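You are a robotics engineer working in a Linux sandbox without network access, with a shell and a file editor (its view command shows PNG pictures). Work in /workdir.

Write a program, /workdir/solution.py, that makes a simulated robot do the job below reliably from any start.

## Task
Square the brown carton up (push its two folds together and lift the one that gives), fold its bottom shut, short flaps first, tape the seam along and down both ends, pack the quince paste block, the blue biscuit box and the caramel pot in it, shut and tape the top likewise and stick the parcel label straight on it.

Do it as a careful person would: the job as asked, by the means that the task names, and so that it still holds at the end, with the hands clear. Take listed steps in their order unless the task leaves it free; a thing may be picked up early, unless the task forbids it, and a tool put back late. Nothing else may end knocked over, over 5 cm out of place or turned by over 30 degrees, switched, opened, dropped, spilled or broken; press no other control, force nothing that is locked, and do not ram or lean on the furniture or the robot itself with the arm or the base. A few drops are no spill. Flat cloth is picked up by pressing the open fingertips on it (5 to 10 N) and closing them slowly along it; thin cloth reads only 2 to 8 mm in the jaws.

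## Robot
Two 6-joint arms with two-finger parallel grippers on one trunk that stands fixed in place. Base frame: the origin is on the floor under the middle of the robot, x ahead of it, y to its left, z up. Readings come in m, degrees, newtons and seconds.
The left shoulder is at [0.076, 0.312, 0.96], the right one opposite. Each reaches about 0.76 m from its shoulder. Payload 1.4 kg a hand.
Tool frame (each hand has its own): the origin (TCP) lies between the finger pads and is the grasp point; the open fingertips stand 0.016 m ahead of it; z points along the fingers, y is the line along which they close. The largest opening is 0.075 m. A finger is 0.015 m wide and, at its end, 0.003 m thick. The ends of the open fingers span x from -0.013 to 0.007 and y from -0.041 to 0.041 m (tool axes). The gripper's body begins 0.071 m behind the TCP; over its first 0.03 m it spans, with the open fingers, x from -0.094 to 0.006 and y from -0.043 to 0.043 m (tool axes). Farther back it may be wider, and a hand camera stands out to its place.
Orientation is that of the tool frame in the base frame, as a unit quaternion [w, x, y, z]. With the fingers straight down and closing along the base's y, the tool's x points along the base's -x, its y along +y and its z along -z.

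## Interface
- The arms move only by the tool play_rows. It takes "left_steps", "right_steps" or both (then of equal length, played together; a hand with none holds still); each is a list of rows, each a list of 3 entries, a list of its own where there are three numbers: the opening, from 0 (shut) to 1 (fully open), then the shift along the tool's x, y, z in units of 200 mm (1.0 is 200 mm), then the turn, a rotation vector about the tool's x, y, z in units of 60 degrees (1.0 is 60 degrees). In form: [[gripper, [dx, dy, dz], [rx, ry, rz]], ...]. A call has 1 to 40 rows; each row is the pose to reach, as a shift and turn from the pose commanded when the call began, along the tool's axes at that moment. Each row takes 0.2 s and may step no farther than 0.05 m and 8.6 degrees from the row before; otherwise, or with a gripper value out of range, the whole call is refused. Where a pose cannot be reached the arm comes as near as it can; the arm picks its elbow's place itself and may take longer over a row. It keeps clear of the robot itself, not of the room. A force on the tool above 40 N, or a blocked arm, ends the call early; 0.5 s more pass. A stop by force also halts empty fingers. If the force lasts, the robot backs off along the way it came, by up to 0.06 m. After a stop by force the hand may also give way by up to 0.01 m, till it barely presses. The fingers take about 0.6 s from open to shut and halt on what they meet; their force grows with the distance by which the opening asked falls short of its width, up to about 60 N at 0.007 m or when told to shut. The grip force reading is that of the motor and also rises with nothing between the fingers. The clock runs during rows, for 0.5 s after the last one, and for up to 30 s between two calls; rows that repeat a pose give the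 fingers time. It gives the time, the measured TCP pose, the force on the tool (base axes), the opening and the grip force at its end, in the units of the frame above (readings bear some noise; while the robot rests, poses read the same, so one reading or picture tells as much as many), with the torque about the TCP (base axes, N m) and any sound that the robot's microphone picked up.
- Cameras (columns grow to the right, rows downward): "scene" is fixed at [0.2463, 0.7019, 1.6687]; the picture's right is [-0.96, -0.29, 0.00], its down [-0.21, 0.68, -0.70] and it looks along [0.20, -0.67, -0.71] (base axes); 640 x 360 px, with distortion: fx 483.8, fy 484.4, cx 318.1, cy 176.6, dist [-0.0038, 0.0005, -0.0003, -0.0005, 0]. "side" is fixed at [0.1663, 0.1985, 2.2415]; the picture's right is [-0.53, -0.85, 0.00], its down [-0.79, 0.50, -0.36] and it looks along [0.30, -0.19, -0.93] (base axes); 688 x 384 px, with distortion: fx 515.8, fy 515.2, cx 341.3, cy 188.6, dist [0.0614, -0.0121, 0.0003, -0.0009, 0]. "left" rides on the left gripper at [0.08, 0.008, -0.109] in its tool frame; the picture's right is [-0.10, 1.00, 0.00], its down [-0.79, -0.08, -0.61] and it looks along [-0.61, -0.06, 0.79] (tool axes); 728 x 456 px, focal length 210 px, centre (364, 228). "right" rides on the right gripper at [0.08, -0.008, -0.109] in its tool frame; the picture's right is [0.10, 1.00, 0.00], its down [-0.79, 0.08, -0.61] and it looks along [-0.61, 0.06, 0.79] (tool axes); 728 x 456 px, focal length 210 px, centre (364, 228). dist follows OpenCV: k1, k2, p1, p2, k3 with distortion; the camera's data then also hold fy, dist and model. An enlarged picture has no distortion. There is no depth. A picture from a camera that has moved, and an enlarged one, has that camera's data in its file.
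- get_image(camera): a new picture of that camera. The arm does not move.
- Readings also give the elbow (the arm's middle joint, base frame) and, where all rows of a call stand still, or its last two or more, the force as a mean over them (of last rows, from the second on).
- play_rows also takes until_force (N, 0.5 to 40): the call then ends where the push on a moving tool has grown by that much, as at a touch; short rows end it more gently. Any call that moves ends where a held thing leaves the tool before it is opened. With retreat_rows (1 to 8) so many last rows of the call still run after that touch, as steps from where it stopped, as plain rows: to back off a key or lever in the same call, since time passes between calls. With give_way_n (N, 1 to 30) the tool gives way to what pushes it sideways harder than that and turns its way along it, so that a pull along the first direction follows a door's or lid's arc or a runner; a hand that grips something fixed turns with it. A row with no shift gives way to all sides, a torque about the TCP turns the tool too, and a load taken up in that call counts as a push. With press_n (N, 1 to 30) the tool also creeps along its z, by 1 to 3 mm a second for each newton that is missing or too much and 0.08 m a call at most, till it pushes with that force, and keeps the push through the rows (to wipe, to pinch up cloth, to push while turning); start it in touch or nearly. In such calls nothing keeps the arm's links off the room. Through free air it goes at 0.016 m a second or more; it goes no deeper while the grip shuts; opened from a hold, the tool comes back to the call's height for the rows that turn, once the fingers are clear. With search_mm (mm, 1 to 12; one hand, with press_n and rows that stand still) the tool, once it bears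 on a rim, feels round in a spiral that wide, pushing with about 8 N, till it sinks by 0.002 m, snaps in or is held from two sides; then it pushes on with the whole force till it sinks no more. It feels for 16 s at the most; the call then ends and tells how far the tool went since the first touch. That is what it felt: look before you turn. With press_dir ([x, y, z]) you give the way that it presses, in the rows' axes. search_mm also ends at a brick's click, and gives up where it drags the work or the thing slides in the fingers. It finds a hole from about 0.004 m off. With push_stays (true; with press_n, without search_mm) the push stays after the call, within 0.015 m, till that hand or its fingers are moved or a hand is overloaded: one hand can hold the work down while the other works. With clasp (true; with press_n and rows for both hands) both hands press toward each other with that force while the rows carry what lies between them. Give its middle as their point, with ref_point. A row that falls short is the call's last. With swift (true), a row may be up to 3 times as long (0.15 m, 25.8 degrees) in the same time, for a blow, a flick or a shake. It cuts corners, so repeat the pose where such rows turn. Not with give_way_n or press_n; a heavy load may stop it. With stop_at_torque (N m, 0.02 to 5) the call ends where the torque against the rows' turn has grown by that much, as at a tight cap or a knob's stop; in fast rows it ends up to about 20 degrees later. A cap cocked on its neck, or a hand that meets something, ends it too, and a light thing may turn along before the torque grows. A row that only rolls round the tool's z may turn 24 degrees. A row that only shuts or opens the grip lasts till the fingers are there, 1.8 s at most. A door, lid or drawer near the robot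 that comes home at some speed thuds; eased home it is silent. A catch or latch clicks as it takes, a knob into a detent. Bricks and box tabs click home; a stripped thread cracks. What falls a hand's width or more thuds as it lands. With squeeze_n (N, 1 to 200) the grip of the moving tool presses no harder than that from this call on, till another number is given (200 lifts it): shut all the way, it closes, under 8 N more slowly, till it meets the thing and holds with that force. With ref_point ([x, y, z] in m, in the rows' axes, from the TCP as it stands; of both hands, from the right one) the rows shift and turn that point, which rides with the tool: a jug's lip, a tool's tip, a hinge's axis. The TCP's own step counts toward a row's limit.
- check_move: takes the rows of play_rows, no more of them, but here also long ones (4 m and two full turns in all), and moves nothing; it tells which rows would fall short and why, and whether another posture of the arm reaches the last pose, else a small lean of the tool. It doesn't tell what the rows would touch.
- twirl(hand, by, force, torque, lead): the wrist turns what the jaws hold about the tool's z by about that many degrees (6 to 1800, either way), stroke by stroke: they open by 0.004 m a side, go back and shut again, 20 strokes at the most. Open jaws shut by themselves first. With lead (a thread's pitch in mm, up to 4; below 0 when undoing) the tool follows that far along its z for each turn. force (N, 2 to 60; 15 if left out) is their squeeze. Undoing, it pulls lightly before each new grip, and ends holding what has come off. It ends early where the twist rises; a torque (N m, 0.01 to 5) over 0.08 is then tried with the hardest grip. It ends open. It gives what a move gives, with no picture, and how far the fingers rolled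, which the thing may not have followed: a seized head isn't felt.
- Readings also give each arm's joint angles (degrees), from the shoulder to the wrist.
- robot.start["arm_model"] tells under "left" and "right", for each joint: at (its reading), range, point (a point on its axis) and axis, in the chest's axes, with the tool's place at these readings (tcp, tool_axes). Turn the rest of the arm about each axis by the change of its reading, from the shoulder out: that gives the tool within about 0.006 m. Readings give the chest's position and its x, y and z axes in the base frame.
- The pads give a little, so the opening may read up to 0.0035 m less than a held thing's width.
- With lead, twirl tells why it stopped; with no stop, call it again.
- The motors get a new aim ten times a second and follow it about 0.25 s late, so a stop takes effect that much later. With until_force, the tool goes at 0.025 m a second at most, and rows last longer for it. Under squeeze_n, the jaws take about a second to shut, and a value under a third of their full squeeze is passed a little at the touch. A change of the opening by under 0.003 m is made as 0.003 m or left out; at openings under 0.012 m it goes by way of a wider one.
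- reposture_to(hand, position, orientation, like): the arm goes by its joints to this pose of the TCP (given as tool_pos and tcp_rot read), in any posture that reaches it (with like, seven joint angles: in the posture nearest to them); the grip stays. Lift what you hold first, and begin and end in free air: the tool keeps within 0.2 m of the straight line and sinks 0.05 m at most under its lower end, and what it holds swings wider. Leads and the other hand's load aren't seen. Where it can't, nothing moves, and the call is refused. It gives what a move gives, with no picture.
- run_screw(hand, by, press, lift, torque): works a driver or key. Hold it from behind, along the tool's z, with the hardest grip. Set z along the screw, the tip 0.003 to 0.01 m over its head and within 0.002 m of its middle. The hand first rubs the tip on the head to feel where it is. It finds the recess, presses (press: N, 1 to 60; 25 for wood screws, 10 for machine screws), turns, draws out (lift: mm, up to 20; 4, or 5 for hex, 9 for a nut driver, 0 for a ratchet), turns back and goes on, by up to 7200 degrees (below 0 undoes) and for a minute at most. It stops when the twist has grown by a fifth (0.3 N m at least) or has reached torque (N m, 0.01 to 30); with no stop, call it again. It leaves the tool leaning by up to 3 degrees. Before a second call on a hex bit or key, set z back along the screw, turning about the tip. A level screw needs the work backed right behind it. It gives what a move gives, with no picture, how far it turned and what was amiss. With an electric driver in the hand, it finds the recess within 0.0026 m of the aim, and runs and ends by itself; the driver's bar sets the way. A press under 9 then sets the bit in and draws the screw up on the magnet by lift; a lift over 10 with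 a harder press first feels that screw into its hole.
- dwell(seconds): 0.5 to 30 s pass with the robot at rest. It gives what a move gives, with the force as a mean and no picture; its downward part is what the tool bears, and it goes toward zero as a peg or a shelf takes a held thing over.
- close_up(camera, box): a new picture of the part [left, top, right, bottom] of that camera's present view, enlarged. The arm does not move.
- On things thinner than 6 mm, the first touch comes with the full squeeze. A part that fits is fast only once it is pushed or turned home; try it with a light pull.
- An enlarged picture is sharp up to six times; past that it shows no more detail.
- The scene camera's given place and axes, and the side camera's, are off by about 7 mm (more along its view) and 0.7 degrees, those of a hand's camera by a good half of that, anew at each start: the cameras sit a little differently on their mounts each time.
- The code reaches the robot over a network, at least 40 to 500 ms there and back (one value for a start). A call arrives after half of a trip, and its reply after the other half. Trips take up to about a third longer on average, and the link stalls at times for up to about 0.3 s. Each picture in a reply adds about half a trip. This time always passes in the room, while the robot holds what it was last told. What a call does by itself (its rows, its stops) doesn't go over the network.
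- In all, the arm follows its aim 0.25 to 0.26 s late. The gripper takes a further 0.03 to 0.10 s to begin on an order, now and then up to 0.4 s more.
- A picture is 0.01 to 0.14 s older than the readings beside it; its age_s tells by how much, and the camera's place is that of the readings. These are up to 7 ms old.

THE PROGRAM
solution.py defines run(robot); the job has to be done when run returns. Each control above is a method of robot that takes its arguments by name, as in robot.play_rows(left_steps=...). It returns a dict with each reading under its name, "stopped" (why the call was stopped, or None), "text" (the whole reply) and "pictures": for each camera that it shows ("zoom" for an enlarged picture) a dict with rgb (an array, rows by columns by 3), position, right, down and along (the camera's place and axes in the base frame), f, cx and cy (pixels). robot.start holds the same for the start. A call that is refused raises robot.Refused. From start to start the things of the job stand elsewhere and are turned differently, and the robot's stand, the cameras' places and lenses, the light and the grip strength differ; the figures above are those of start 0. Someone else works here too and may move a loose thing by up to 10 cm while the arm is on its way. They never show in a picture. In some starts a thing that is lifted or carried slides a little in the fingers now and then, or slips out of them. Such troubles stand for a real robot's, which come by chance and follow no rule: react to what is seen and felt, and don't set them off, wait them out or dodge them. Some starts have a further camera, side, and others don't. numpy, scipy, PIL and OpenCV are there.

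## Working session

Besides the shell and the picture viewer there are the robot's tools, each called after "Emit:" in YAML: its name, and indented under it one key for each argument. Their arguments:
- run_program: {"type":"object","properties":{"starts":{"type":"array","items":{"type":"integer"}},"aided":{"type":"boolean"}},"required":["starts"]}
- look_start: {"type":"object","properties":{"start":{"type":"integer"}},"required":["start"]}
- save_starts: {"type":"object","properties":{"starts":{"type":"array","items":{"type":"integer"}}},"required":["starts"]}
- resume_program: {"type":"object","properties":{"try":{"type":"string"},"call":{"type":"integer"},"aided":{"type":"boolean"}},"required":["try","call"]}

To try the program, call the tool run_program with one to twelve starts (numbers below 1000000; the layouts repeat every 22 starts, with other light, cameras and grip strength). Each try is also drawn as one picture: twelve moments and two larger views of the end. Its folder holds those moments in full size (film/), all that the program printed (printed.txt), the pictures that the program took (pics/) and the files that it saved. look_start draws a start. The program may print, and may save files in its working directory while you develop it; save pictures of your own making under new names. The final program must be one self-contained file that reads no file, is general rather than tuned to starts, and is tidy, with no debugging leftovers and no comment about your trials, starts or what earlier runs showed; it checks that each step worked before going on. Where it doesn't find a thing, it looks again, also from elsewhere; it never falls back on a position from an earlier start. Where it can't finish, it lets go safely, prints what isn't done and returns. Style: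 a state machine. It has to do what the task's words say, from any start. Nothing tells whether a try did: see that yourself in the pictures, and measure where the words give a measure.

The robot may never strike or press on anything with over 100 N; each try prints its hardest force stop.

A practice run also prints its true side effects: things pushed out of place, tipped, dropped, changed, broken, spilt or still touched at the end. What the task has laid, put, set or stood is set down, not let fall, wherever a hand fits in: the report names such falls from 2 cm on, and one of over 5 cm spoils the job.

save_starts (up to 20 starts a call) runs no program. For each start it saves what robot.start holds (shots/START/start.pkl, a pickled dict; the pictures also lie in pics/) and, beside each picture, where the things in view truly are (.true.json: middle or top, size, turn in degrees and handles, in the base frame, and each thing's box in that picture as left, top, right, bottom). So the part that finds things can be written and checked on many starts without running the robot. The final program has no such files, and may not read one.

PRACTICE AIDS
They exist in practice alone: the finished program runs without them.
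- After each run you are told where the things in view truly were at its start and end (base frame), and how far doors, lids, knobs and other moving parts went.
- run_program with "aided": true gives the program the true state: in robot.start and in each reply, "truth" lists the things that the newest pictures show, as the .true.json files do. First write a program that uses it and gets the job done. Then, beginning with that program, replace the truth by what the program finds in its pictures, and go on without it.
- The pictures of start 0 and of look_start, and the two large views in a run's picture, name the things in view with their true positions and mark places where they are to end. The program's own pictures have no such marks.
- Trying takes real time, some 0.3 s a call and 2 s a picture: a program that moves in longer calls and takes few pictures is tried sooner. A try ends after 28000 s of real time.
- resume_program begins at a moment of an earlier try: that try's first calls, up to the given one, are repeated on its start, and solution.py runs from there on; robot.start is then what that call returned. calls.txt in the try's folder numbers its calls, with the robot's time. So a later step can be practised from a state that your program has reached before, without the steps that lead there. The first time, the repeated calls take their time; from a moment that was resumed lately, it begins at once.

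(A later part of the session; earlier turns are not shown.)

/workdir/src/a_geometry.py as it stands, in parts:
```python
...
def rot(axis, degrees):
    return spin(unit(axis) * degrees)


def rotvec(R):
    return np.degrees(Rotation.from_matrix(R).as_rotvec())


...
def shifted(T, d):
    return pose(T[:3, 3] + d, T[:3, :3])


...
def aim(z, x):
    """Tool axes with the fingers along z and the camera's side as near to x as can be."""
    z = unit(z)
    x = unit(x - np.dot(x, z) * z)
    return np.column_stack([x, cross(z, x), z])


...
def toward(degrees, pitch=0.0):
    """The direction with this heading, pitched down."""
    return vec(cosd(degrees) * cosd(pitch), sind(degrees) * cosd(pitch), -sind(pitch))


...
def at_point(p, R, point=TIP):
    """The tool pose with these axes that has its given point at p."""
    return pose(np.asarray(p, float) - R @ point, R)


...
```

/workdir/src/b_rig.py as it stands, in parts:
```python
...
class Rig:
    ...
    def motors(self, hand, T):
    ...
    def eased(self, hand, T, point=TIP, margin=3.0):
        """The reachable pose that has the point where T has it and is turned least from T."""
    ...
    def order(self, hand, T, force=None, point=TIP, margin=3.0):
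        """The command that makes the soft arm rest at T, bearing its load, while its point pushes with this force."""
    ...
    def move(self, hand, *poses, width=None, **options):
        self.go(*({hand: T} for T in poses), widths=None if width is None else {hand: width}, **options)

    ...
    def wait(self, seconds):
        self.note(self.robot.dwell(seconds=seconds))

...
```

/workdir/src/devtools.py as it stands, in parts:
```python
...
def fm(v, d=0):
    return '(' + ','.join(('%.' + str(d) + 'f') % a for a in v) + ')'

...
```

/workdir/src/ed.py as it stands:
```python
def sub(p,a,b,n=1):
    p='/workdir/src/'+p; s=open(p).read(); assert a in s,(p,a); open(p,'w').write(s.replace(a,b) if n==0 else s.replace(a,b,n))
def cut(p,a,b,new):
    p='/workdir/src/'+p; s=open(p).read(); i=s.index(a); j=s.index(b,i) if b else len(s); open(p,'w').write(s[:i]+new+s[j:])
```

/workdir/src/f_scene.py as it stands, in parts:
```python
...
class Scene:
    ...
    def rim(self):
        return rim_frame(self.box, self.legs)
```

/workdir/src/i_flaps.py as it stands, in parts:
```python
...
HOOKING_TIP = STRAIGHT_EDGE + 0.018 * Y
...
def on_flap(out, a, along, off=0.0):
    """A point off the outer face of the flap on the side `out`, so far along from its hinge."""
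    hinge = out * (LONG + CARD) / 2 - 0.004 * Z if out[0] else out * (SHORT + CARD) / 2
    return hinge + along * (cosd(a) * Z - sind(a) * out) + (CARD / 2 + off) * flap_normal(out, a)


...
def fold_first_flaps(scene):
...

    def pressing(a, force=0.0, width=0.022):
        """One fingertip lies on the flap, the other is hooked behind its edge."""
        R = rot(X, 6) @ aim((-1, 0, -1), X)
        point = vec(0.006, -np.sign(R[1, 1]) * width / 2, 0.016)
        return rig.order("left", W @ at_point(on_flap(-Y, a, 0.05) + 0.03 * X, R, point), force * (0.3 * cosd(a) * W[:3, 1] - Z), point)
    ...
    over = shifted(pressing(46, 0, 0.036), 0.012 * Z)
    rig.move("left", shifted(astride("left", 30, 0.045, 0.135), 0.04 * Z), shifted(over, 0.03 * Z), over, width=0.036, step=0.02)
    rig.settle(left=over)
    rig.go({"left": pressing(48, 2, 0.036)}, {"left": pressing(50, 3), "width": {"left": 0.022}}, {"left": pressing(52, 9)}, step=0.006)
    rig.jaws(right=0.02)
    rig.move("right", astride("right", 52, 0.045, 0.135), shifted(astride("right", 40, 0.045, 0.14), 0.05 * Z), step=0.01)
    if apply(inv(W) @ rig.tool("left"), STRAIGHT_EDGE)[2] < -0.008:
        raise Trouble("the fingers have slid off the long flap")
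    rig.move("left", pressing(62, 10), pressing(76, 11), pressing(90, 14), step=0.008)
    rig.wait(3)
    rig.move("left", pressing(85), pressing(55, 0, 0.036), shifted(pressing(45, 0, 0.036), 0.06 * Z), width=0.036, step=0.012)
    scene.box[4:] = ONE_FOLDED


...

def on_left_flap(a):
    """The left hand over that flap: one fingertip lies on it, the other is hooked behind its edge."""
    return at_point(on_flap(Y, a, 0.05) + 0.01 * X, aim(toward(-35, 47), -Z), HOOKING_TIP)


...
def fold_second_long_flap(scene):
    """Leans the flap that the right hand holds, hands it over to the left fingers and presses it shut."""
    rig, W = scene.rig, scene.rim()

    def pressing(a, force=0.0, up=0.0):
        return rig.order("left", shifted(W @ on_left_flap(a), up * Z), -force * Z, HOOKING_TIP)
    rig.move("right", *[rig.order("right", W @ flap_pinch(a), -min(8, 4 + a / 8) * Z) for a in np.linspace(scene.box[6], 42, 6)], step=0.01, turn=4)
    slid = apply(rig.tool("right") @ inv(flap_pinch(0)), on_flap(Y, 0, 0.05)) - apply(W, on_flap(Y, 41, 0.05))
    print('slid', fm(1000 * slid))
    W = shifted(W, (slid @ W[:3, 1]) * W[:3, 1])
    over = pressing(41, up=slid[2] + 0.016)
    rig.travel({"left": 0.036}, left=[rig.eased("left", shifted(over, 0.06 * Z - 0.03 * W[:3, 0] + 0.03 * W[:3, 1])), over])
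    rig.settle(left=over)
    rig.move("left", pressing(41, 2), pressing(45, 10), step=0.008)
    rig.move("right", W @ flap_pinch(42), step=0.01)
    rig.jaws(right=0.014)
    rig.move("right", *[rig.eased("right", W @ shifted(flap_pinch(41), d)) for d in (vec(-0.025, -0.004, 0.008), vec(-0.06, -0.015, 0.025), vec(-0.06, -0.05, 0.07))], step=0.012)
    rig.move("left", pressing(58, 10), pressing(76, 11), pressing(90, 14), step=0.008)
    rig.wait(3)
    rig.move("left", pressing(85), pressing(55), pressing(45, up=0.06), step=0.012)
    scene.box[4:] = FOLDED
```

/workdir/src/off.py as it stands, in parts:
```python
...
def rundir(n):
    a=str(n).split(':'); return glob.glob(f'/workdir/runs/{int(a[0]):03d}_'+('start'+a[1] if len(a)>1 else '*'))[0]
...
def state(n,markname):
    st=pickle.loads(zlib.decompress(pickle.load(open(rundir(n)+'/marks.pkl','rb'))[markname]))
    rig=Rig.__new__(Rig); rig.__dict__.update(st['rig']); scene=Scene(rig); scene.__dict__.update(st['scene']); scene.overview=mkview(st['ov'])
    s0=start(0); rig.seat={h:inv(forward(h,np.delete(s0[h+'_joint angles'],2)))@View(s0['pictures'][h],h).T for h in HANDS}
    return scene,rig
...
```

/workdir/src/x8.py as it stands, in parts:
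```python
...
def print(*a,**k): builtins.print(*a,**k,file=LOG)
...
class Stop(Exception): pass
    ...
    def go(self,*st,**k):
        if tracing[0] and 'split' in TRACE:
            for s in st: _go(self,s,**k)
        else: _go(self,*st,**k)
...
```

```bash
cd /workdir/src; grep '@' ../runs/091_start7/log.txt | sed -n '11,36p;60,200p' | cut -c3-150
```

```text
@178 (422,10,91,91,-0,86,-1,88) tilt0 l(59,-77,14)o75 r(-66,-74,14)o75 (1,1,5)
@180 (422,10,91,91,-0,104,-1,108) tilt0 l(59,-74,-1)o75 r(-67,-73,-1)o75 (1,-1,3)
@182 (422,10,91,91,-0,118,-1,117) tilt0 l(64,-75,-13)o75 r(-70,-74,-7)o75 (3,-1,6)
@184 (426,10,92,91,8,109,-1,110) tilt0 l(56,-72,-4)o54 r(-67,-69,-0)o52 (3,0,8)
@186 (422,10,92,91,38,96,-1,98) tilt0 l(56,-78,4)o20 r(-65,-75,5)o19 (0,-1,8)
@188 (421,9,91,91,50,97,-1,96) tilt0 l(55,-77,3)o17 r(-66,-72,0)o6 (-0,1,5)
@190 (421,9,91,91,50,97,-1,96) tilt0 l(55,-77,3)o17 r(-66,-72,0)o6 (0,2,6)
@192 (413,12,94,92,49,89,-1,96) tilt0 l(57,-75,10)o20 r(-67,-73,0)o6 (2,-0,-4)
@194 (413,17,92,91,50,86,-1,95) tilt1 l(123,-60,25)o20 r(-67,-73,-1)o6 (-3,-1,-0)
@196 (413,17,92,91,50,86,-1,95) tilt1 l(124,-63,76)o36 r(-68,-74,-1)o6 (-5,-2,-2)
@198 (413,17,92,91,50,86,-1,95) tilt1 l(20,-30,80)o36 r(-67,-73,-1)o6 (-5,2,-3)
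@200 (413,17,92,91,50,86,-1,95) tilt1 l(20,-29,47)o36 r(-67,-73,-1)o6 (5,-2,2)
@202 (414,18,91,91,51,86,-1,95) tilt0 l(21,-28,31)o36 r(-67,-73,1)o5 (-4,2,-1)
@204 (414,18,91,91,50,86,-1,95) tilt0 l(19,-30,33)o26 r(-68,-73,1)o5 (-5,2,0)
@206 (414,18,91,91,50,86,-1,95) tilt0 l(19,-30,34)o24 r(-68,-73,1)o5 (2,1,10)
@208 (414,18,91,91,49,86,-1,95) tilt0 l(20,-30,34)o24 r(-68,-77,7)o20 (2,2,11)
@210 (409,16,89,91,47,86,-1,87) tilt0 l(20,-32,36)o23 r(-143,-53,27)o20 (1,1,10)
@212 (410,16,89,91,47,86,-1,87) tilt0 l(20,-32,36)o23 r(-147,-58,81)o20 (2,-0,9)
@214 (410,16,89,91,49,86,-1,88) tilt0 l(19,-30,35)o23 r(-147,-57,80)o20 (3,-0,12)
@216 (413,16,89,91,51,86,-1,88) tilt0 l(19,-29,33)o23 r(-147,-54,80)o20 (0,1,16)
@218 (430,16,89,91,58,87,-1,88) tilt1 l(19,-26,28)o23 r(-147,-37,80)o20 (-1,3,17)
@221 (407,14,91,91,37,84,-1,87) tilt0 l(19,-43,23)o36 r(-146,-57,80)o20 (4,-0,2)
@223 (398,15,93,91,32,82,-1,86) tilt0 l(21,-42,32)o36 r(-150,-60,80)o20 (-3,1,-2)
@225 (398,15,93,91,32,82,-1,86) tilt0 l(20,-46,100)o36 r(-150,-60,80)o20 (-3,1,-3)
@247 (425,11,90,91,31,82,0,86) tilt0 l(63,-31,137)o40 r(-60,-33,135)o40 (0,0,1)
@252 (425,11,90,91,31,82,0,86) tilt0 l(62,-31,76)o40 r(-60,-33,77)o40 (1,0,1)
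@307 (426,12,90,93,50,85,-1,89) tilt0 l(254,87,136)o36 r(-78,70,26)o40 (0,-0,0)
@309 (426,12,90,93,50,85,-1,89) tilt0 l(254,87,136)o36 r(-78,70,25)o40 (0,-1,1)
@311 (427,12,90,93,50,85,-1,89) tilt0 l(254,87,136)o36 r(-78,72,22)o3 (1,0,1)
@313 (429,-6,80,93,50,85,-1,89) tilt0 l(252,134,136)o36 r(-79,72,22)o3 (1,0,1)
@315 (428,-23,71,93,50,85,-1,89) tilt0 l(244,179,136)o36 r(-78,74,22)o3 (0,0,1)
@317 (431,-42,61,93,50,85,-1,89) tilt0 l(225,230,136)o36 r(-79,73,23)o3 (0,-0,2)
@319 (430,-61,51,93,50,85,-0,89) tilt0 l(196,277,136)o36 r(-79,74,23)o3 (-1,0,1)
@321 (431,-80,41,93,50,85,-0,89) tilt0 l(160,321,136)o36 r(-80,73,23)o3 (1,-0,1)
@323 (431,-101,31,93,50,85,-0,89) tilt0 l(110,362,136)o36 r(-81,75,23)o3 (0,0,1)
@325 (433,-121,21,93,50,85,-0,89) tilt0 l(51,395,136)o36 r(-81,75,23)o3 (0,0,0)
@327 (433,-140,11,93,50,85,-0,89) tilt0 l(-16,417,136)o36 r(-81,75,24)o3 (0,0,-0)
@329 (432,-159,1,93,50,85,-0,89) tilt0 l(-86,427,135)o36 r(-82,75,24)o3 (1,-1,1)
@331 (435,-178,171,93,-0,89,50,85) tilt1 l(162,-424,135)o36 r(81,-75,24)o3 (0,-1,0)
@333 (436,-178,171,93,-0,89,50,85) tilt0 l(164,-424,135)o36 r(81,-74,24)o3 (1,0,1)
@335 (435,-179,171,93,0,89,50,85) tilt0 l(163,-425,136)o36 r(81,-74,24)o3 (0,1,1)
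@337 (435,-179,171,93,0,89,50,85) tilt0 l(163,-425,136)o36 r(81,-74,24)o3 (0,0,1)
@339 (435,-179,-9,93,50,84,-0,89) tilt0 l(-166,424,136)o36 r(-80,74,25)o3 (2,-0,0)
@341 (435,-180,-10,92,49,85,7,88) tilt0 l(-167,424,136)o36 r(-81,72,25)o3 (2,-0,0)
@343 (435,-181,-10,92,48,85,15,88) tilt0 l(-170,424,136)o36 r(-81,68,25)o3 (1,0,2)
@345 (434,-181,-10,91,48,86,24,88) tilt0 l(-172,424,136)o36 r(-81,64,24)o3 (1,0,2)
@347 (435,-181,-10,91,48,86,33,87) tilt0 l(-173,424,136)o36 r(-83,60,23)o3 (1,-0,1)
@349 (437,-179,-10,91,48,86,42,87) tilt0 l(-172,422,136)o36 r(-85,57,21)o3 (1,1,1)
@351 (437,-179,-10,91,48,86,42,87) tilt0 l(-7,30,58)o36 r(-85,57,21)o3 (0,1,0)
@353 (437,-179,-10,91,48,86,42,87) tilt0 l(-5,26,61)o36 r(-85,57,21)o3 (-4,6,-2)
@355 (437,-179,-10,91,48,86,42,87) tilt0 l(-6,26,52)o36 r(-85,57,21)o3 (-3,4,-2)
@357 (437,-179,-10,91,48,86,42,87) tilt0 l(-7,27,55)o36 r(-85,57,21)o3 (0,0,-1)
@359 (437,-179,-10,91,48,86,43,87) tilt0 l(-9,30,39)o36 r(-85,56,21)o3 (3,-2,4)
@361 (437,-179,-10,91,48,87,44,87) tilt0 l(-9,28,38)o36 r(-85,56,20)o3 (-2,6,10)
@363 (437,-179,-10,91,48,87,44,87) tilt0 l(-9,27,37)o36 r(-90,58,18)o3 (0,0,11)
@365 (438,-179,-10,91,48,86,43,87) tilt0 l(-10,28,38)o36 r(-90,55,14)o14 (1,3,11)
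@367 (437,-179,-10,91,48,86,43,87) tilt0 l(-10,28,38)o36 r(-109,52,25)o14 (0,-0,10)
@369 (437,-179,-10,91,48,86,43,87) tilt0 l(-10,28,38)o36 r(-146,43,42)o14 (0,2,9)
@371 (437,-179,-10,91,48,86,43,87) tilt0 l(-10,28,38)o36 r(-146,8,86)o14 (2,1,10)
@373 (437,-181,-10,90,48,87,48,87) tilt0 l(-9,25,36)o36 r(-146,10,86)o14 (-2,3,11)
@375 (437,-181,-10,90,48,88,69,88) tilt0 l(-9,16,23)o37 r(-146,10,86)o14 (-2,1,12)
@377 (437,-180,-10,90,48,90,90,90) tilt0 l(-10,13,7)o36 r(-146,9,86)o14 (-1,-0,17)
@380 (441,-189,-12,91,48,89,73,88) tilt0 l(-9,17,19)o36 r(-152,11,86)o14 (3,-3,4)
@382 (441,-188,-12,91,48,88,57,87) tilt0 l(-9,23,30)o36 r(-151,11,85)o14 (-0,0,-0)
@384 (441,-188,-12,91,48,87,51,87) tilt0 l(-14,30,97)o36 r(-151,11,86)o14 (-1,2,-1)
```

```bash
cd /workdir/src; cat > /tmp/e.py <<'E'
from ed import *
f='i_flaps.py'
sub(f,'''    def pressing(a, force=0.0, width=0.022):
        """One fingertip lies on the flap, the other is hooked behind its edge."""
        R = rot(X, 6) @ aim((-1, 0, -1), X)''','''    def pressing(a, force=0.0, width=0.022, lean=-6):
        """One fingertip lies on the flap, the other is hooked behind its edge; a steep flap jams unless they lean along with it."""
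        R = rot(X, -lean) @ aim((-1, 0, -1), X)''')
sub(f,'''    rig.move("left", pressing(62, 10), pressing(76, 11), pressing(90, 14), step=0.008)
    rig.wait(3)
    rig.move("left", pressing(85), pressing(55, 0, 0.036),''','''    rig.go(*[{"left": pressing(a, force, width, lean), "width": {"left": width}} for a, force, width, lean in
             ((60, 9, 0.022, 4), (72, 9, 0.022, 17), (80, 10, 0.03, 12), (90, 14, 0.03, -3))], step=0.008, turn=4)
    rig.wait(3)
    rig.move("left", pressing(85, 0, 0.036), pressing(55, 0, 0.036),''')
sub(f,'''def on_left_flap(a):
    """The left hand over that flap: one fingertip lies on it, the other is hooked behind its edge."""
    return at_point(on_flap(Y, a, 0.05) + 0.01 * X, aim(toward(-35, 47), -Z), HOOKING_TIP)''','''def on_left_flap(a, lean=0.0):
    """The left hand over that flap: one fingertip lies on it, the other is hooked behind its edge."""
    return at_point(on_flap(Y, a, 0.05) + 0.01 * X, rot(X, lean) @ aim(toward(-35, 47), -Z), HOOKING_TIP)''')
sub(f,'''    def pressing(a, force=0.0, up=0.0):
        return rig.order("left", shifted(W @ on_left_flap(a), up * Z)''','''    def pressing(a, force=0.0, lean=0.0, up=0.0):
        return rig.order("left", shifted(W @ on_left_flap(a, lean), up * Z)''')
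sub(f,'''pressing(58, 10), pressing(76, 11), pressing(90, 14), step=0.008)''','''pressing(52, 10, 8), pressing(63, 9, 19), pressing(76, 9, 12), pressing(90, 13), step=0.008, turn=4)''')
E
PYTHONPATH=. python3 /tmp/e.py; cat > /tmp/a.py <<'E'
exec(open('/workdir/src/off.py').read())
for r in ('90:7','90:11','90:16','90:19'):
    for m in [k for k in pickle.load(open(rundir(r)+'/marks.pkl','rb')) if k.startswith('tape')][-3:][:2] if r!='90:7' else ['tape243','tape571']:
        scene,rig=state(r,m); W=scene.rim(); print(r,fm(scene.box[:3]*(1000,1000,1)),end=' ')
        for a,l in ((42,-10),(42,0),(63,10),(63,19),(76,12)):
            T=W@on_left_flap(a,l); E=rig.eased('left',T,HOOKING_TIP); print('q3 %.0f'%rig.motors('left',E)[2],fm(W[:3,:3].T@rotvec(E[:3,:3]@T[:3,:3].T)),end=' ')
        print()
scene,rig=state('90:7','first_flaps154'); W=scene.rim()
for l in (-6,17): print(fm(rig.motors('left',W@at_point(on_flap(-Y,72,.05)+.03*X,rot(X,-l)@aim((-1,0,-1),X)))))
E
python3 /tmp/a.py
```

```text
90:7 (447,-189,-11) q3 64 (0,0,0) q3 46 (0,0,0) q3 28 (-1,-2,-1) q3 28 (-4,-6,-3) q3 28 (-2,-3,-1) 
90:7 (491,-175,-9) q3 67 (0,0,0) q3 52 (0,0,0) q3 28 (-1,-1,-0) q3 28 (-3,-5,-2) q3 28 (-1,-2,-1) 
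90:11 (431,-184,-12) q3 70 (0,0,0) q3 56 (0,0,0) q3 29 (0,0,0) q3 28 (-3,-4,-2) q3 28 (-0,-1,-0) 
90:11 (491,-175,-10) q3 66 (0,0,0) q3 52 (0,0,0) q3 28 (-0,-1,-0) q3 28 (-3,-4,-2) q3 28 (-1,-2,-1) 
90:16 (448,-251,-20) q3 28 (-1,-1,0) q3 28 (-3,-6,-0) q3 28 (-6,-10,-2) q3 28 (-8,-13,-5) q3 28 (-7,-11,-3) 
90:16 (486,-178,-10) q3 68 (0,0,0) q3 54 (0,0,0) q3 28 (-0,-0,-0) q3 28 (-3,-4,-2) q3 28 (-1,-1,-0) 
90:19 (381,-75,6) q3 110 (0,0,0) q3 99 (0,0,0) q3 87 (0,0,0) q3 75 (0,0,0) q3 85 (0,0,0) 
90:19 (495,-192,-11) q3 64 (0,0,0) q3 48 (0,0,0) q3 28 (-2,-3,-1) q3 28 (-5,-6,-3) q3 28 (-2,-3,-1) 
(24,33,77,53,50,-56)
(27,16,105,21,60,-57)
```

```bash
cd /workdir/src; wc -l ?_*.py; cat z_job.py; cat x8.py
```

```text
   226 a_geometry.py
   237 b_rig.py
   162 c_models.py
   188 d_vision.py
    87 e_survey.py
   134 f_scene.py
   245 g_goods.py
   137 h_square.py
   186 i_flaps.py
   187 j_tape.py
    78 k_pack.py
    77 l_label.py
   150 z_job.py
  2094 total


# ================================================================ the job


def near(place, spot, distance, degrees):
    return norm(place[:2] - spot[:2]) < distance and abs(wrap(place[2] - spot[2])) < degrees


class Job:
    """The state machine. A working state does one step; "inspect" then looks at the carton and names the next state."""

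    def __init__(self, robot):
        self.rig = Rig(robot)
        self.scene = Scene(self.rig)
        self.done = []
        self.tries = collections.Counter()

    def work(self, state="survey"):
        while state != "finished":
            self.tries[state, len(self.done)] += 1
            if self.tries[state, len(self.done)] > (40 if state == "inspect" else 4):
                break
            try:
                state = getattr(self, state)() or "inspect"
            except (Trouble, self.rig.robot.Refused) as trouble:
                print(f"{state}: {trouble}")
                self.let_go()
                state = "survey" if state == "survey" else "inspect"
        print("The job is done." if state == "finished" else f"Stopped at '{state}'.")

    def tried(self, state):
        return self.tries[state, len(self.done)]

    def let_go(self):
        """Takes both hands off the work; what they carry goes back to its place."""
        rig = self.rig
        for h in reversed(HANDS):
            put_back = self.scene.put_back[h] if rig.opening(h) > 0.015 else None
            here = rig.tool(h)
            try:
                rig.cmd[h] = rig.order(h, here) if put_back else here
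                rig.sync(h)
                if put_back:
                    rig.move(h, rig.order(h, shifted(here, max(0.03, 1.0 - here[2, 3]) * Z)), step=0.015)
                    put_back()
                else:
                    rig.jaws(**{h: min(0.075, rig.opening(h) + 0.015)})
                    back = shifted(here @ pose(-0.06 * Z), 0.02 * Z)
                    rig.move(h, rig.eased(h, back), rig.eased(h, shifted(back, max(0.0, 1.02 - back[2, 3]) * Z)), step=0.015)
            except (Trouble, rig.robot.Refused) as trouble:
                print(f"letting go: {trouble}")
            self.scene.put_back[h] = rig.load[h] = None

    # ---- states that look

    def survey(self):
        self.scene.survey(POSTURES)
        self.scene.home()
        for name in (*GOODS, GUN, LABEL):
            if name not in self.scene.places:
                self.scene.seek(name)
        return "clear"

    def inspect(self):
        scene = self.scene
        views = scene.find_carton()
        if scene.box is None:
            if not all(out_of_way(scene, name, scene.places[name]) for name in GOODS):
                return "clear"
            if 83 < scene.tube[3] < 98:
                return "stand"
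            return "square" if near(scene.tube, opening_spot(scene), 0.025, 8) else "drag"
        end = "bottom" if scene.legs else "top"
        if scene.box[6] > 41:
            if f"{end} taped" not in self.done:
                if not (self.tried("tape") and taped(scene, views)):
                    return "tape"
                self.done.append(f"{end} taped")
            if scene.legs:
                return "turn"
            return "label" if label_on_top(scene, views) is None else "finished"
        if scene.box[4] > 41:
            return "second_flap"
        if not near(scene.box, packing_spot(scene), 0.025, 10):
            return "place"
        if not scene.legs and self.unpacked():
            if "flared" not in self.done:
                return "flare"
            name = self.unpacked()[0]
            return "pack" if ready(scene, name, scene.places[name]) else "bring"
        barred = not scene.legs or max(scene.box[[4, 6]]) > 5 or self.tried("first_flaps")
        if barred and not half_folded(scene) and self.tried("spread") <= self.tried("first_flaps"):
            return "spread"
        return "first_flaps"

    # ---- states that work

    def clear(self):
        clear_table(self.scene)

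    def drag(self):
        drag_flat(self.scene)

    def square(self):
        square_up(self.scene)

    def stand(self):
        stand_up(self.scene)

    def place(self):
        shift_open_carton(self.scene, packing_spot(self.scene))

    def spread(self):
        spread_long_flaps(self.scene)

    def flare(self):
        flare_short_flaps(self.scene)
        self.done.append("flared")

    def first_flaps(self):
        fold_first_flaps(self.scene)

    def second_flap(self):
        carry_by_flap(self.scene, taping_spot(self.scene), flap_pinch(self.scene.box[6]))
        fold_second_long_flap(self.scene)

    def tape(self):
        tape_seam(self.scene)

    def turn(self):
        turn_over(self.scene)

    def unpacked(self):
        return [name for name in PACKING if name not in self.done]

    def bring(self):
        make_ready(self.scene, self.unpacked()[0])

    def pack(self):
        name = self.unpacked()[0]
        pack(self.scene, name)
        self.done.append(name)

    def label(self):
        stick_label(self.scene)


def run(robot):
    Job(robot).work()
import builtins
LOG=open('log.txt','w',buffering=1)
def print(*a,**k): builtins.print(*a,**k,file=LOG)
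say=builtins.print
def report(job):
    scene,rig=job.scene,job.rig; th=rig.robot.fresh
    try:
        if scene.box is None: tube_err(scene,'  ',scene.share[0])
        else: box_err(scene,'  ',scene.share[0])
        if scene.share[1]: print('   (wide search %d)'%scene.share[1])
        if scene.box is not None:
            b,z,_=true_box(th,scene.box[2]); F=placed(b[0],b[1],z,b[2])
            if job.done and job.done[-1] in GOODS:
                print('   goods',*[n[0]+fm(1000*apply(inv(F),t['centre']))+'y%.0f t%.0f'%(wrap(t['yaw']-b[2],180),t['tilt']) for n in job.done if n in GOODS for t in [rig.robot.th.get(TRUE_NAME[n])] if t])
            if 'top taped' in job.done and 'parcel label' in th:
                t=th['parcel label']; print('   true label',fm(1000*apply(inv(F),t['centre'])),'yaw%.0f'%wrap(t['yaw']+90-b[2],180),'tilt',t['tilt'],fm(1000*(vec(*t['foot_top_z'])-z)))
    except Exception as e: print('   report failed',repr(e))
class Stop(Exception): pass
def run(robot):
    scene,rig,extra=begin(robot)
    job=Job.__new__(Job); job.rig,job.scene,job.done,job.tries=rig,scene,[],collections.Counter(); state='survey'; trail=[]
    if extra: state,job.done,job.tries=extra
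    if RESUME and abs(robot.start['t']-rig.now['t'])>15:
        rig.note(robot.start); rig.astray=set(HANDS)
        for h in HANDS: rig.sent[h],rig.cmd[h],rig.width[h]=rig.read_pose(h),rig.true_pose(h,rig.joints(h)),rig.opening(h)
        rig.look('scene'); rig.look('left')
        for n in GOODS:
            if n in scene.places and TRUE_NAME[n] in rig.robot.th: scene.places[n]=true_place(rig.robot.th,n)
    tracing=[False]; _play=Rig.play
    def play(self,*a,**k):
        try: _play(self,*a,**k)
        finally:
            if tracing[0] in ('square','drag','stand') and scene.box is None:
                T,sq,fl=true_carton(rig); F=T@inv(FLAT_TO_TUBE); lf=apply(F,(0,.175,0)); rf=apply(F,vec(0,-.035,CARD)+SHORT*vec(0,-cosd(sq),sind(sq)))
                print('  @%d'%rig.robot.n,'lf',fm(1000*(lf-TABLE*Z)),'yaw%.0f sq%.0f tilt%.0f rz%.0f'%(heading(F[:3,0]),sq,math.degrees(math.acos(min(1,F[2,2]))),1000*(rf[2]-TABLE)),'l',fm(1000*(apply(rig.tool('left'),TIP)-lf)),'r',fm(1000*(apply(rig.tool('right'),TIP)-rf)),'o%.0f'%(1000*rig.opening('right')),*[fm(rig.now[h+'_wrist_force']) for h in HANDS],'lean',*['%.0f'%math.degrees(math.asin(rig.tool(h)[1,2])) for h in HANDS])
            elif tracing[0] and scene.box is None:
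                n=rig.robot.n; print('  @%d'%n,*[k[0]+fm(true_place(rig.robot.th,k)*(1000,1000,1)) for k in GOODS],fm(1000*apply(rig.tool('left'),STRAIGHT_EDGE)),fm(rig.now['left_wrist_force']))
            if tracing[0] and scene.box is not None:
                n=rig.robot.n; rig.robot.fresh={}; save_views([rig.zoom(scene.overview,scene.rim()[:3,3],0.17)],'z%03d'%n,dict(rig.robot.fresh))
                try:
                    t,z,tilt=true_box(rig.robot.fresh,scene.box[2]); F=inv(placed(t[0],t[1],z,t[2]))
                    print('  @%d'%n,fm(t*(1000,1000,1,1,1,1,1,1)),'tilt%.0f'%tilt,*[h[0]+fm(1000*apply(F@rig.tool(h),STRAIGHT_EDGE))+'o%.0f'%(1000*rig.opening(h)) for h in HANDS],fm(rig.now['left_wrist_force']))
                except Exception as e: print('  @%d'%n,repr(e))
    Rig.play=play; _go=Rig.go
    def go(self,*st,**k):
        if tracing[0] and 'split' in TRACE:
            for s in st: _go(self,s,**k)
        else: _go(self,*st,**k)
    Rig.go=go
    def wrap_state(name):
        f=getattr(job,name)
        def g():
            if name!='inspect':
                tries=job.tries.copy(); tries[name,len(job.done)]-=1
                if scene.overview is not None: mark(scene,'%s%d'%(name,rig.robot.n),(name,job.done,tries))
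                if name in STOP_AT and trail: raise Stop()
                trail.append(name)
            tracing[0]=name in TRACE and name
            try: r=f()
            except (Trouble,robot.Refused) as e:
                trail.append('!%d[%s]'%(rig.robot.n,str(e)[:60])); status(rig,'\n   at trouble'); save_views([rig.look('scene')],'t%03d'%rig.robot.n,dict(rig.robot.th)); show_truth(rig); raise
            if name=='inspect': report(job)
            if name in ('survey','clear'): things(scene,'  ')
            return r
        setattr(job,name,g)
    for n,f in list(Job.__dict__.items()):
        if callable(f) and n not in ('__init__','work','let_go','unpacked','tried'): wrap_state(n)
    try: job.work(state)
    except Stop: pass
    except Exception: traceback.print_exc(file=LOG); trail.append('CRASH')
    say(' '.join(trail)); say(job.done)
```

```bash
cd /workdir/src; cat i_flaps.py
```

```text
# ================================================================ folding the flaps
# All in the rim frame. A flap's angle is 0 upright and 90 shut; let go, it springs back by nearly half.

HOOKING_TIP = STRAIGHT_EDGE + 0.018 * Y


def lean_axes(along, across, camera):
    """Fingers that point down, leaning along and across the seam, with the camera at this heading."""
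    return aim(vec(math.tan(math.radians(along)), math.tan(math.radians(across)), -1), toward(camera))


def flap_normal(out, a):
    return cosd(a) * out + sind(a) * Z


def on_flap(out, a, along, off=0.0):
    """A point off the outer face of the flap on the side `out`, so far along from its hinge."""
    hinge = out * (LONG + CARD) / 2 - 0.004 * Z if out[0] else out * (SHORT + CARD) / 2
    return hinge + along * (cosd(a) * Z - sind(a) * out) + (CARD / 2 + off) * flap_normal(out, a)


def from_end(hand, lean):
    s = side_of(hand)
    return rot(X, -lean) @ aim((-s * sind(60), 0, -cosd(60)), s * X)


def arrive(scene, widths, **poses):
    """Brings the hands down to their poses, making sure on the way that the carton is still in its place."""
    rig = scene.rig
    rig.travel(widths, **{h: [rig.eased(h, shifted(T, up * Z)) for up in (0.1, 0.06)] for h, T in poses.items()})
    scene.confirm_carton(list(poses))
    poses = {h: rig.eased(h, T) for h, T in poses.items()}
    rig.go(poses, step=0.015)
    rig.settle(**poses)


def bend_outward(scene, flaps, most, forces):
    """Each hand pushes a flap outward, against the other's push; flaps gives for each its side, its angle and the hand's axes."""
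    rig, W = scene.rig, scene.rim()

    def bending(share, off=0.0, force=0.0, up=0.0):
        stage = {}
        for h, (out, first, R) in flaps.items():
            a = first - share * (first + most)
            T = at_point(on_flap(out, a, 0.054, -0.009 - off) + up * Z, R)
            stage[h] = rig.order(h, W @ T, force * W[:3, :3] @ flap_normal(out, a - 12 * sind(2 * a)))
        return stage
    arrive(scene, {h: 0 for h in HANDS}, **bending(0, 0.02))
    rig.go(*[bending(s, 0, np.interp(s, (0, 0.2, 1), forces)) for s in np.linspace(0, 1, 7)], step=0.008)
    rig.go(bending(0.8), bending(0.45), bending(0.35, 0.005, up=0.07), step=0.012)


def spread_long_flaps(scene):
    """A long flap that leans inward would bar the short ones' way."""
    bend_outward(scene, {"left": (-Y, scene.box[4], lean_axes(-42, 0, 0)), "right": (Y, scene.box[6], lean_axes(42, 0, 180))}, 25, (2, 3, 4))
    scene.box[[4, 6]] = -3


def flare_short_flaps(scene):
    """Makes room for the hand that packs."""
    bend_outward(scene, {h: (side_of(h) * X, scene.box[6 - side_of(h)], lean_axes(-17 * side_of(h), -20, 90 + 16 * side_of(h))) for h in HANDS},
                 78, (2, 4, 5))
    scene.box[[5, 7]] = -34


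def fold_short_flaps(scene):
    """The inner finger of each hand folds a short flap; the jaws end astride the far long flap."""
    rig, W = scene.rig, scene.rim()
    first = {"left": scene.box[5], "right": scene.box[7]}

    def folding(share, off=0.0, push=1.0):
        stage = {}
        for h in HANDS:
            out, R, a = side_of(h) * X, from_end(h, 15), first[h] + share * (105 - first[h])
            point = vec(np.interp(a, (20, 60), (-0.011, 0.006)), np.sign(R[1, 1]) * 0.039, 0.016)
            T = W @ at_point(on_flap(out, a, np.interp(a, (0, 30, 90), (0.052, 0.058, 0.048)), off) - 0.034 * Y, R, point)
            force = push * np.interp(a, (first[h], first[h] + 15, 105), (2, 4.5, 5.5))
            stage[h] = rig.order(h, T, -force * W[:3, :3] @ flap_normal(out, a - 15 * sind(2 * min(a, 90))), point)
        return stage
    arrive(scene, {h: 0.075 for h in HANDS}, **folding(0, 0.02, 0))
    rig.go(*map(folding, np.linspace(0, 1, 10)), step=0.008, turn=4, squeeze_n=20)
    heights = [apply(inv(W) @ rig.tool(h), STRAIGHT_EDGE)[2] for h in HANDS]
    print('   shorts', fm(1000 * np.array(heights)))
    if max(heights) > 0.03:
        raise Trouble("a short flap doesn't go down")


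def half_folded(scene):
    """Whether the far long flap already keeps the short ones down."""
    return scene.box[4] > 14 and min(scene.box[[5, 7]]) > 70


def fold_first_flaps(scene):
    """Folds the short flaps, leans the far long flap over them, hands it over to the left fingers and presses it shut."""
    rig, W = scene.rig, scene.rim()

    def astride(hand, lean, up, x=0.06, force=0.0):
        p = -Y * (SHORT + CARD) / 2 + side_of(hand) * x * X + up * (rot(X, -lean) @ Z)
        return rig.order(hand, W @ at_point(p, from_end(hand, lean), STRAIGHT_EDGE), -force * Z)

    def pressing(a, force=0.0, width=0.022, lean=-6):
        """One fingertip lies on the flap, the other is hooked behind its edge; a steep flap jams unless they lean along with it."""
        R = rot(X, -lean) @ aim((-1, 0, -1), X)
        point = vec(0.006, -np.sign(R[1, 1]) * width / 2, 0.016)
        return rig.order("left", W @ at_point(on_flap(-Y, a, 0.05) + 0.03 * X, R, point), force * (0.3 * cosd(a) * W[:3, 1] - Z), point)
    if half_folded(scene):
        arrive(scene, {h: 0.04 for h in HANDS}, **{h: astride(h, scene.box[4], 0.085) for h in HANDS})
    else:
        fold_short_flaps(scene)
    rig.go(*[{**{h: astride(h, lean, up, force=5) for h in HANDS}, "width": {h: width for h in HANDS}}
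             for lean, up, width in ((max(28, scene.box[4]), -0.006, 0.035), (48, 0, 0.016))], step=0.008, turn=4)
    rig.move("right", astride("right", 52, 0.004, force=6), width=0, step=0.008, squeeze_n=25)
    rig.jaws(right=0)
    if rig.opening("right") < 0.001:
        raise Trouble("the long flap is not in the jaws")
    rig.move("left", astride("left", 46, 0.022, 0.065), astride("left", 44, 0.04, 0.135), width=0.02, step=0.01)
    over = shifted(pressing(46, 0, 0.036), 0.012 * Z)
    rig.move("left", shifted(astride("left", 30, 0.045, 0.135), 0.04 * Z), shifted(over, 0.03 * Z), over, width=0.036, step=0.02)
    rig.settle(left=over)
    rig.go({"left": pressing(48, 2, 0.036)}, {"left": pressing(50, 3), "width": {"left": 0.022}}, {"left": pressing(52, 9)}, step=0.006)
    rig.jaws(right=0.02)
    rig.move("right", astride("right", 52, 0.045, 0.135), shifted(astride("right", 40, 0.045, 0.14), 0.05 * Z), step=0.01)
    if apply(inv(W) @ rig.tool("left"), STRAIGHT_EDGE)[2] < -0.008:
        raise Trouble("the fingers have slid off the long flap")
    rig.go(*[{"left": pressing(a, force, width, lean), "width": {"left": width}} for a, force, width, lean in
             ((60, 9, 0.022, 4), (72, 9, 0.022, 17), (80, 10, 0.03, 12), (90, 14, 0.03, -3))], step=0.008, turn=4)
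    rig.wait(3)
    rig.move("left", pressing(85, 0, 0.036), pressing(55, 0, 0.036), shifted(pressing(45, 0, 0.036), 0.06 * Z), width=0.036, step=0.012)
    scene.box[4:] = ONE_FOLDED


def flap_pinch(a):
    """The right hand's pose on the left long flap, which leans by this angle."""
    return turned(pose((-0.085, 0.072, 0.04), lean_axes(40, 0, 180)), X, a, vec(0, 0.072, 0))


def on_left_flap(a, lean=0.0):
    """The left hand over that flap: one fingertip lies on it, the other is hooked behind its edge."""
    return at_point(on_flap(Y, a, 0.05) + 0.01 * X, rot(X, lean) @ aim(toward(-35, 47), -Z), HOOKING_TIP)


def slide_way(scene, spot):
    """The carton's poses on its way to a spot; it stays near the robot as long as it can."""
    here, change = scene.box[:3], spot - scene.box[:3]
    return [rim_frame(here + change * (s ** 4 if change[0] > 0 else s, s, s), scene.legs) for s in np.linspace(0.1, 1, 10)]


def carry_by_flap(scene, spot, G):
    """Slides and turns the carton to a spot with the grip G on the upright long flap on its left, and keeps hold of that."""
    rig, W, goal = scene.rig, scene.rim(), rim_frame(spot, scene.legs)
    before = rig.eased("right", W @ G @ pose(-0.075 * Z))
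    rig.travel({"right": 0.04}, right=[rig.eased("right", shifted(before, 0.05 * Z)), before])
    scene.confirm_carton(["right"])
    rig.move("right", W @ G, step=0.015)
    rig.settle(right=W @ G)
    rig.jaws(40, right=0)
    if rig.opening("right") < 0.001:
        raise Trouble("the flap is not in the jaws")
    rig.move("right", *[T @ G for T in slide_way(scene, spot)], step=0.02, turn=6, carrying=True)
    rig.settle(right=goal @ G)
    scene.box = vec(*spot, *scene.box[3:])


def fold_second_long_flap(scene):
    """Leans the flap that the right hand holds, hands it over to the left fingers and presses it shut."""
    rig, W = scene.rig, scene.rim()

    def pressing(a, force=0.0, lean=0.0, up=0.0):
        return rig.order("left", shifted(W @ on_left_flap(a, lean), up * Z), -force * Z, HOOKING_TIP)
    rig.move("right", *[rig.order("right", W @ flap_pinch(a), -min(8, 4 + a / 8) * Z) for a in np.linspace(scene.box[6], 42, 6)], step=0.01, turn=4)
    slid = apply(rig.tool("right") @ inv(flap_pinch(0)), on_flap(Y, 0, 0.05)) - apply(W, on_flap(Y, 41, 0.05))
    print('slid', fm(1000 * slid))
    W = shifted(W, (slid @ W[:3, 1]) * W[:3, 1])
    over = pressing(41, up=slid[2] + 0.016)
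    rig.travel({"left": 0.036}, left=[rig.eased("left", shifted(over, 0.06 * Z - 0.03 * W[:3, 0] + 0.03 * W[:3, 1])), over])
    rig.settle(left=over)
    rig.move("left", pressing(41, 2), pressing(45, 10), step=0.008)
    rig.move("right", W @ flap_pinch(42), step=0.01)
    rig.jaws(right=0.014)
    rig.move("right", *[rig.eased("right", W @ shifted(flap_pinch(41), d)) for d in (vec(-0.025, -0.004, 0.008), vec(-0.06, -0.015, 0.025), vec(-0.06, -0.05, 0.07))], step=0.012)
    rig.move("left", pressing(52, 10, 8), pressing(63, 9, 19), pressing(76, 9, 12), pressing(90, 13), step=0.008, turn=4)
    rig.wait(3)
    rig.move("left", pressing(85), pressing(55), pressing(45, up=0.06), step=0.012)
    scene.box[4:] = FOLDED
```

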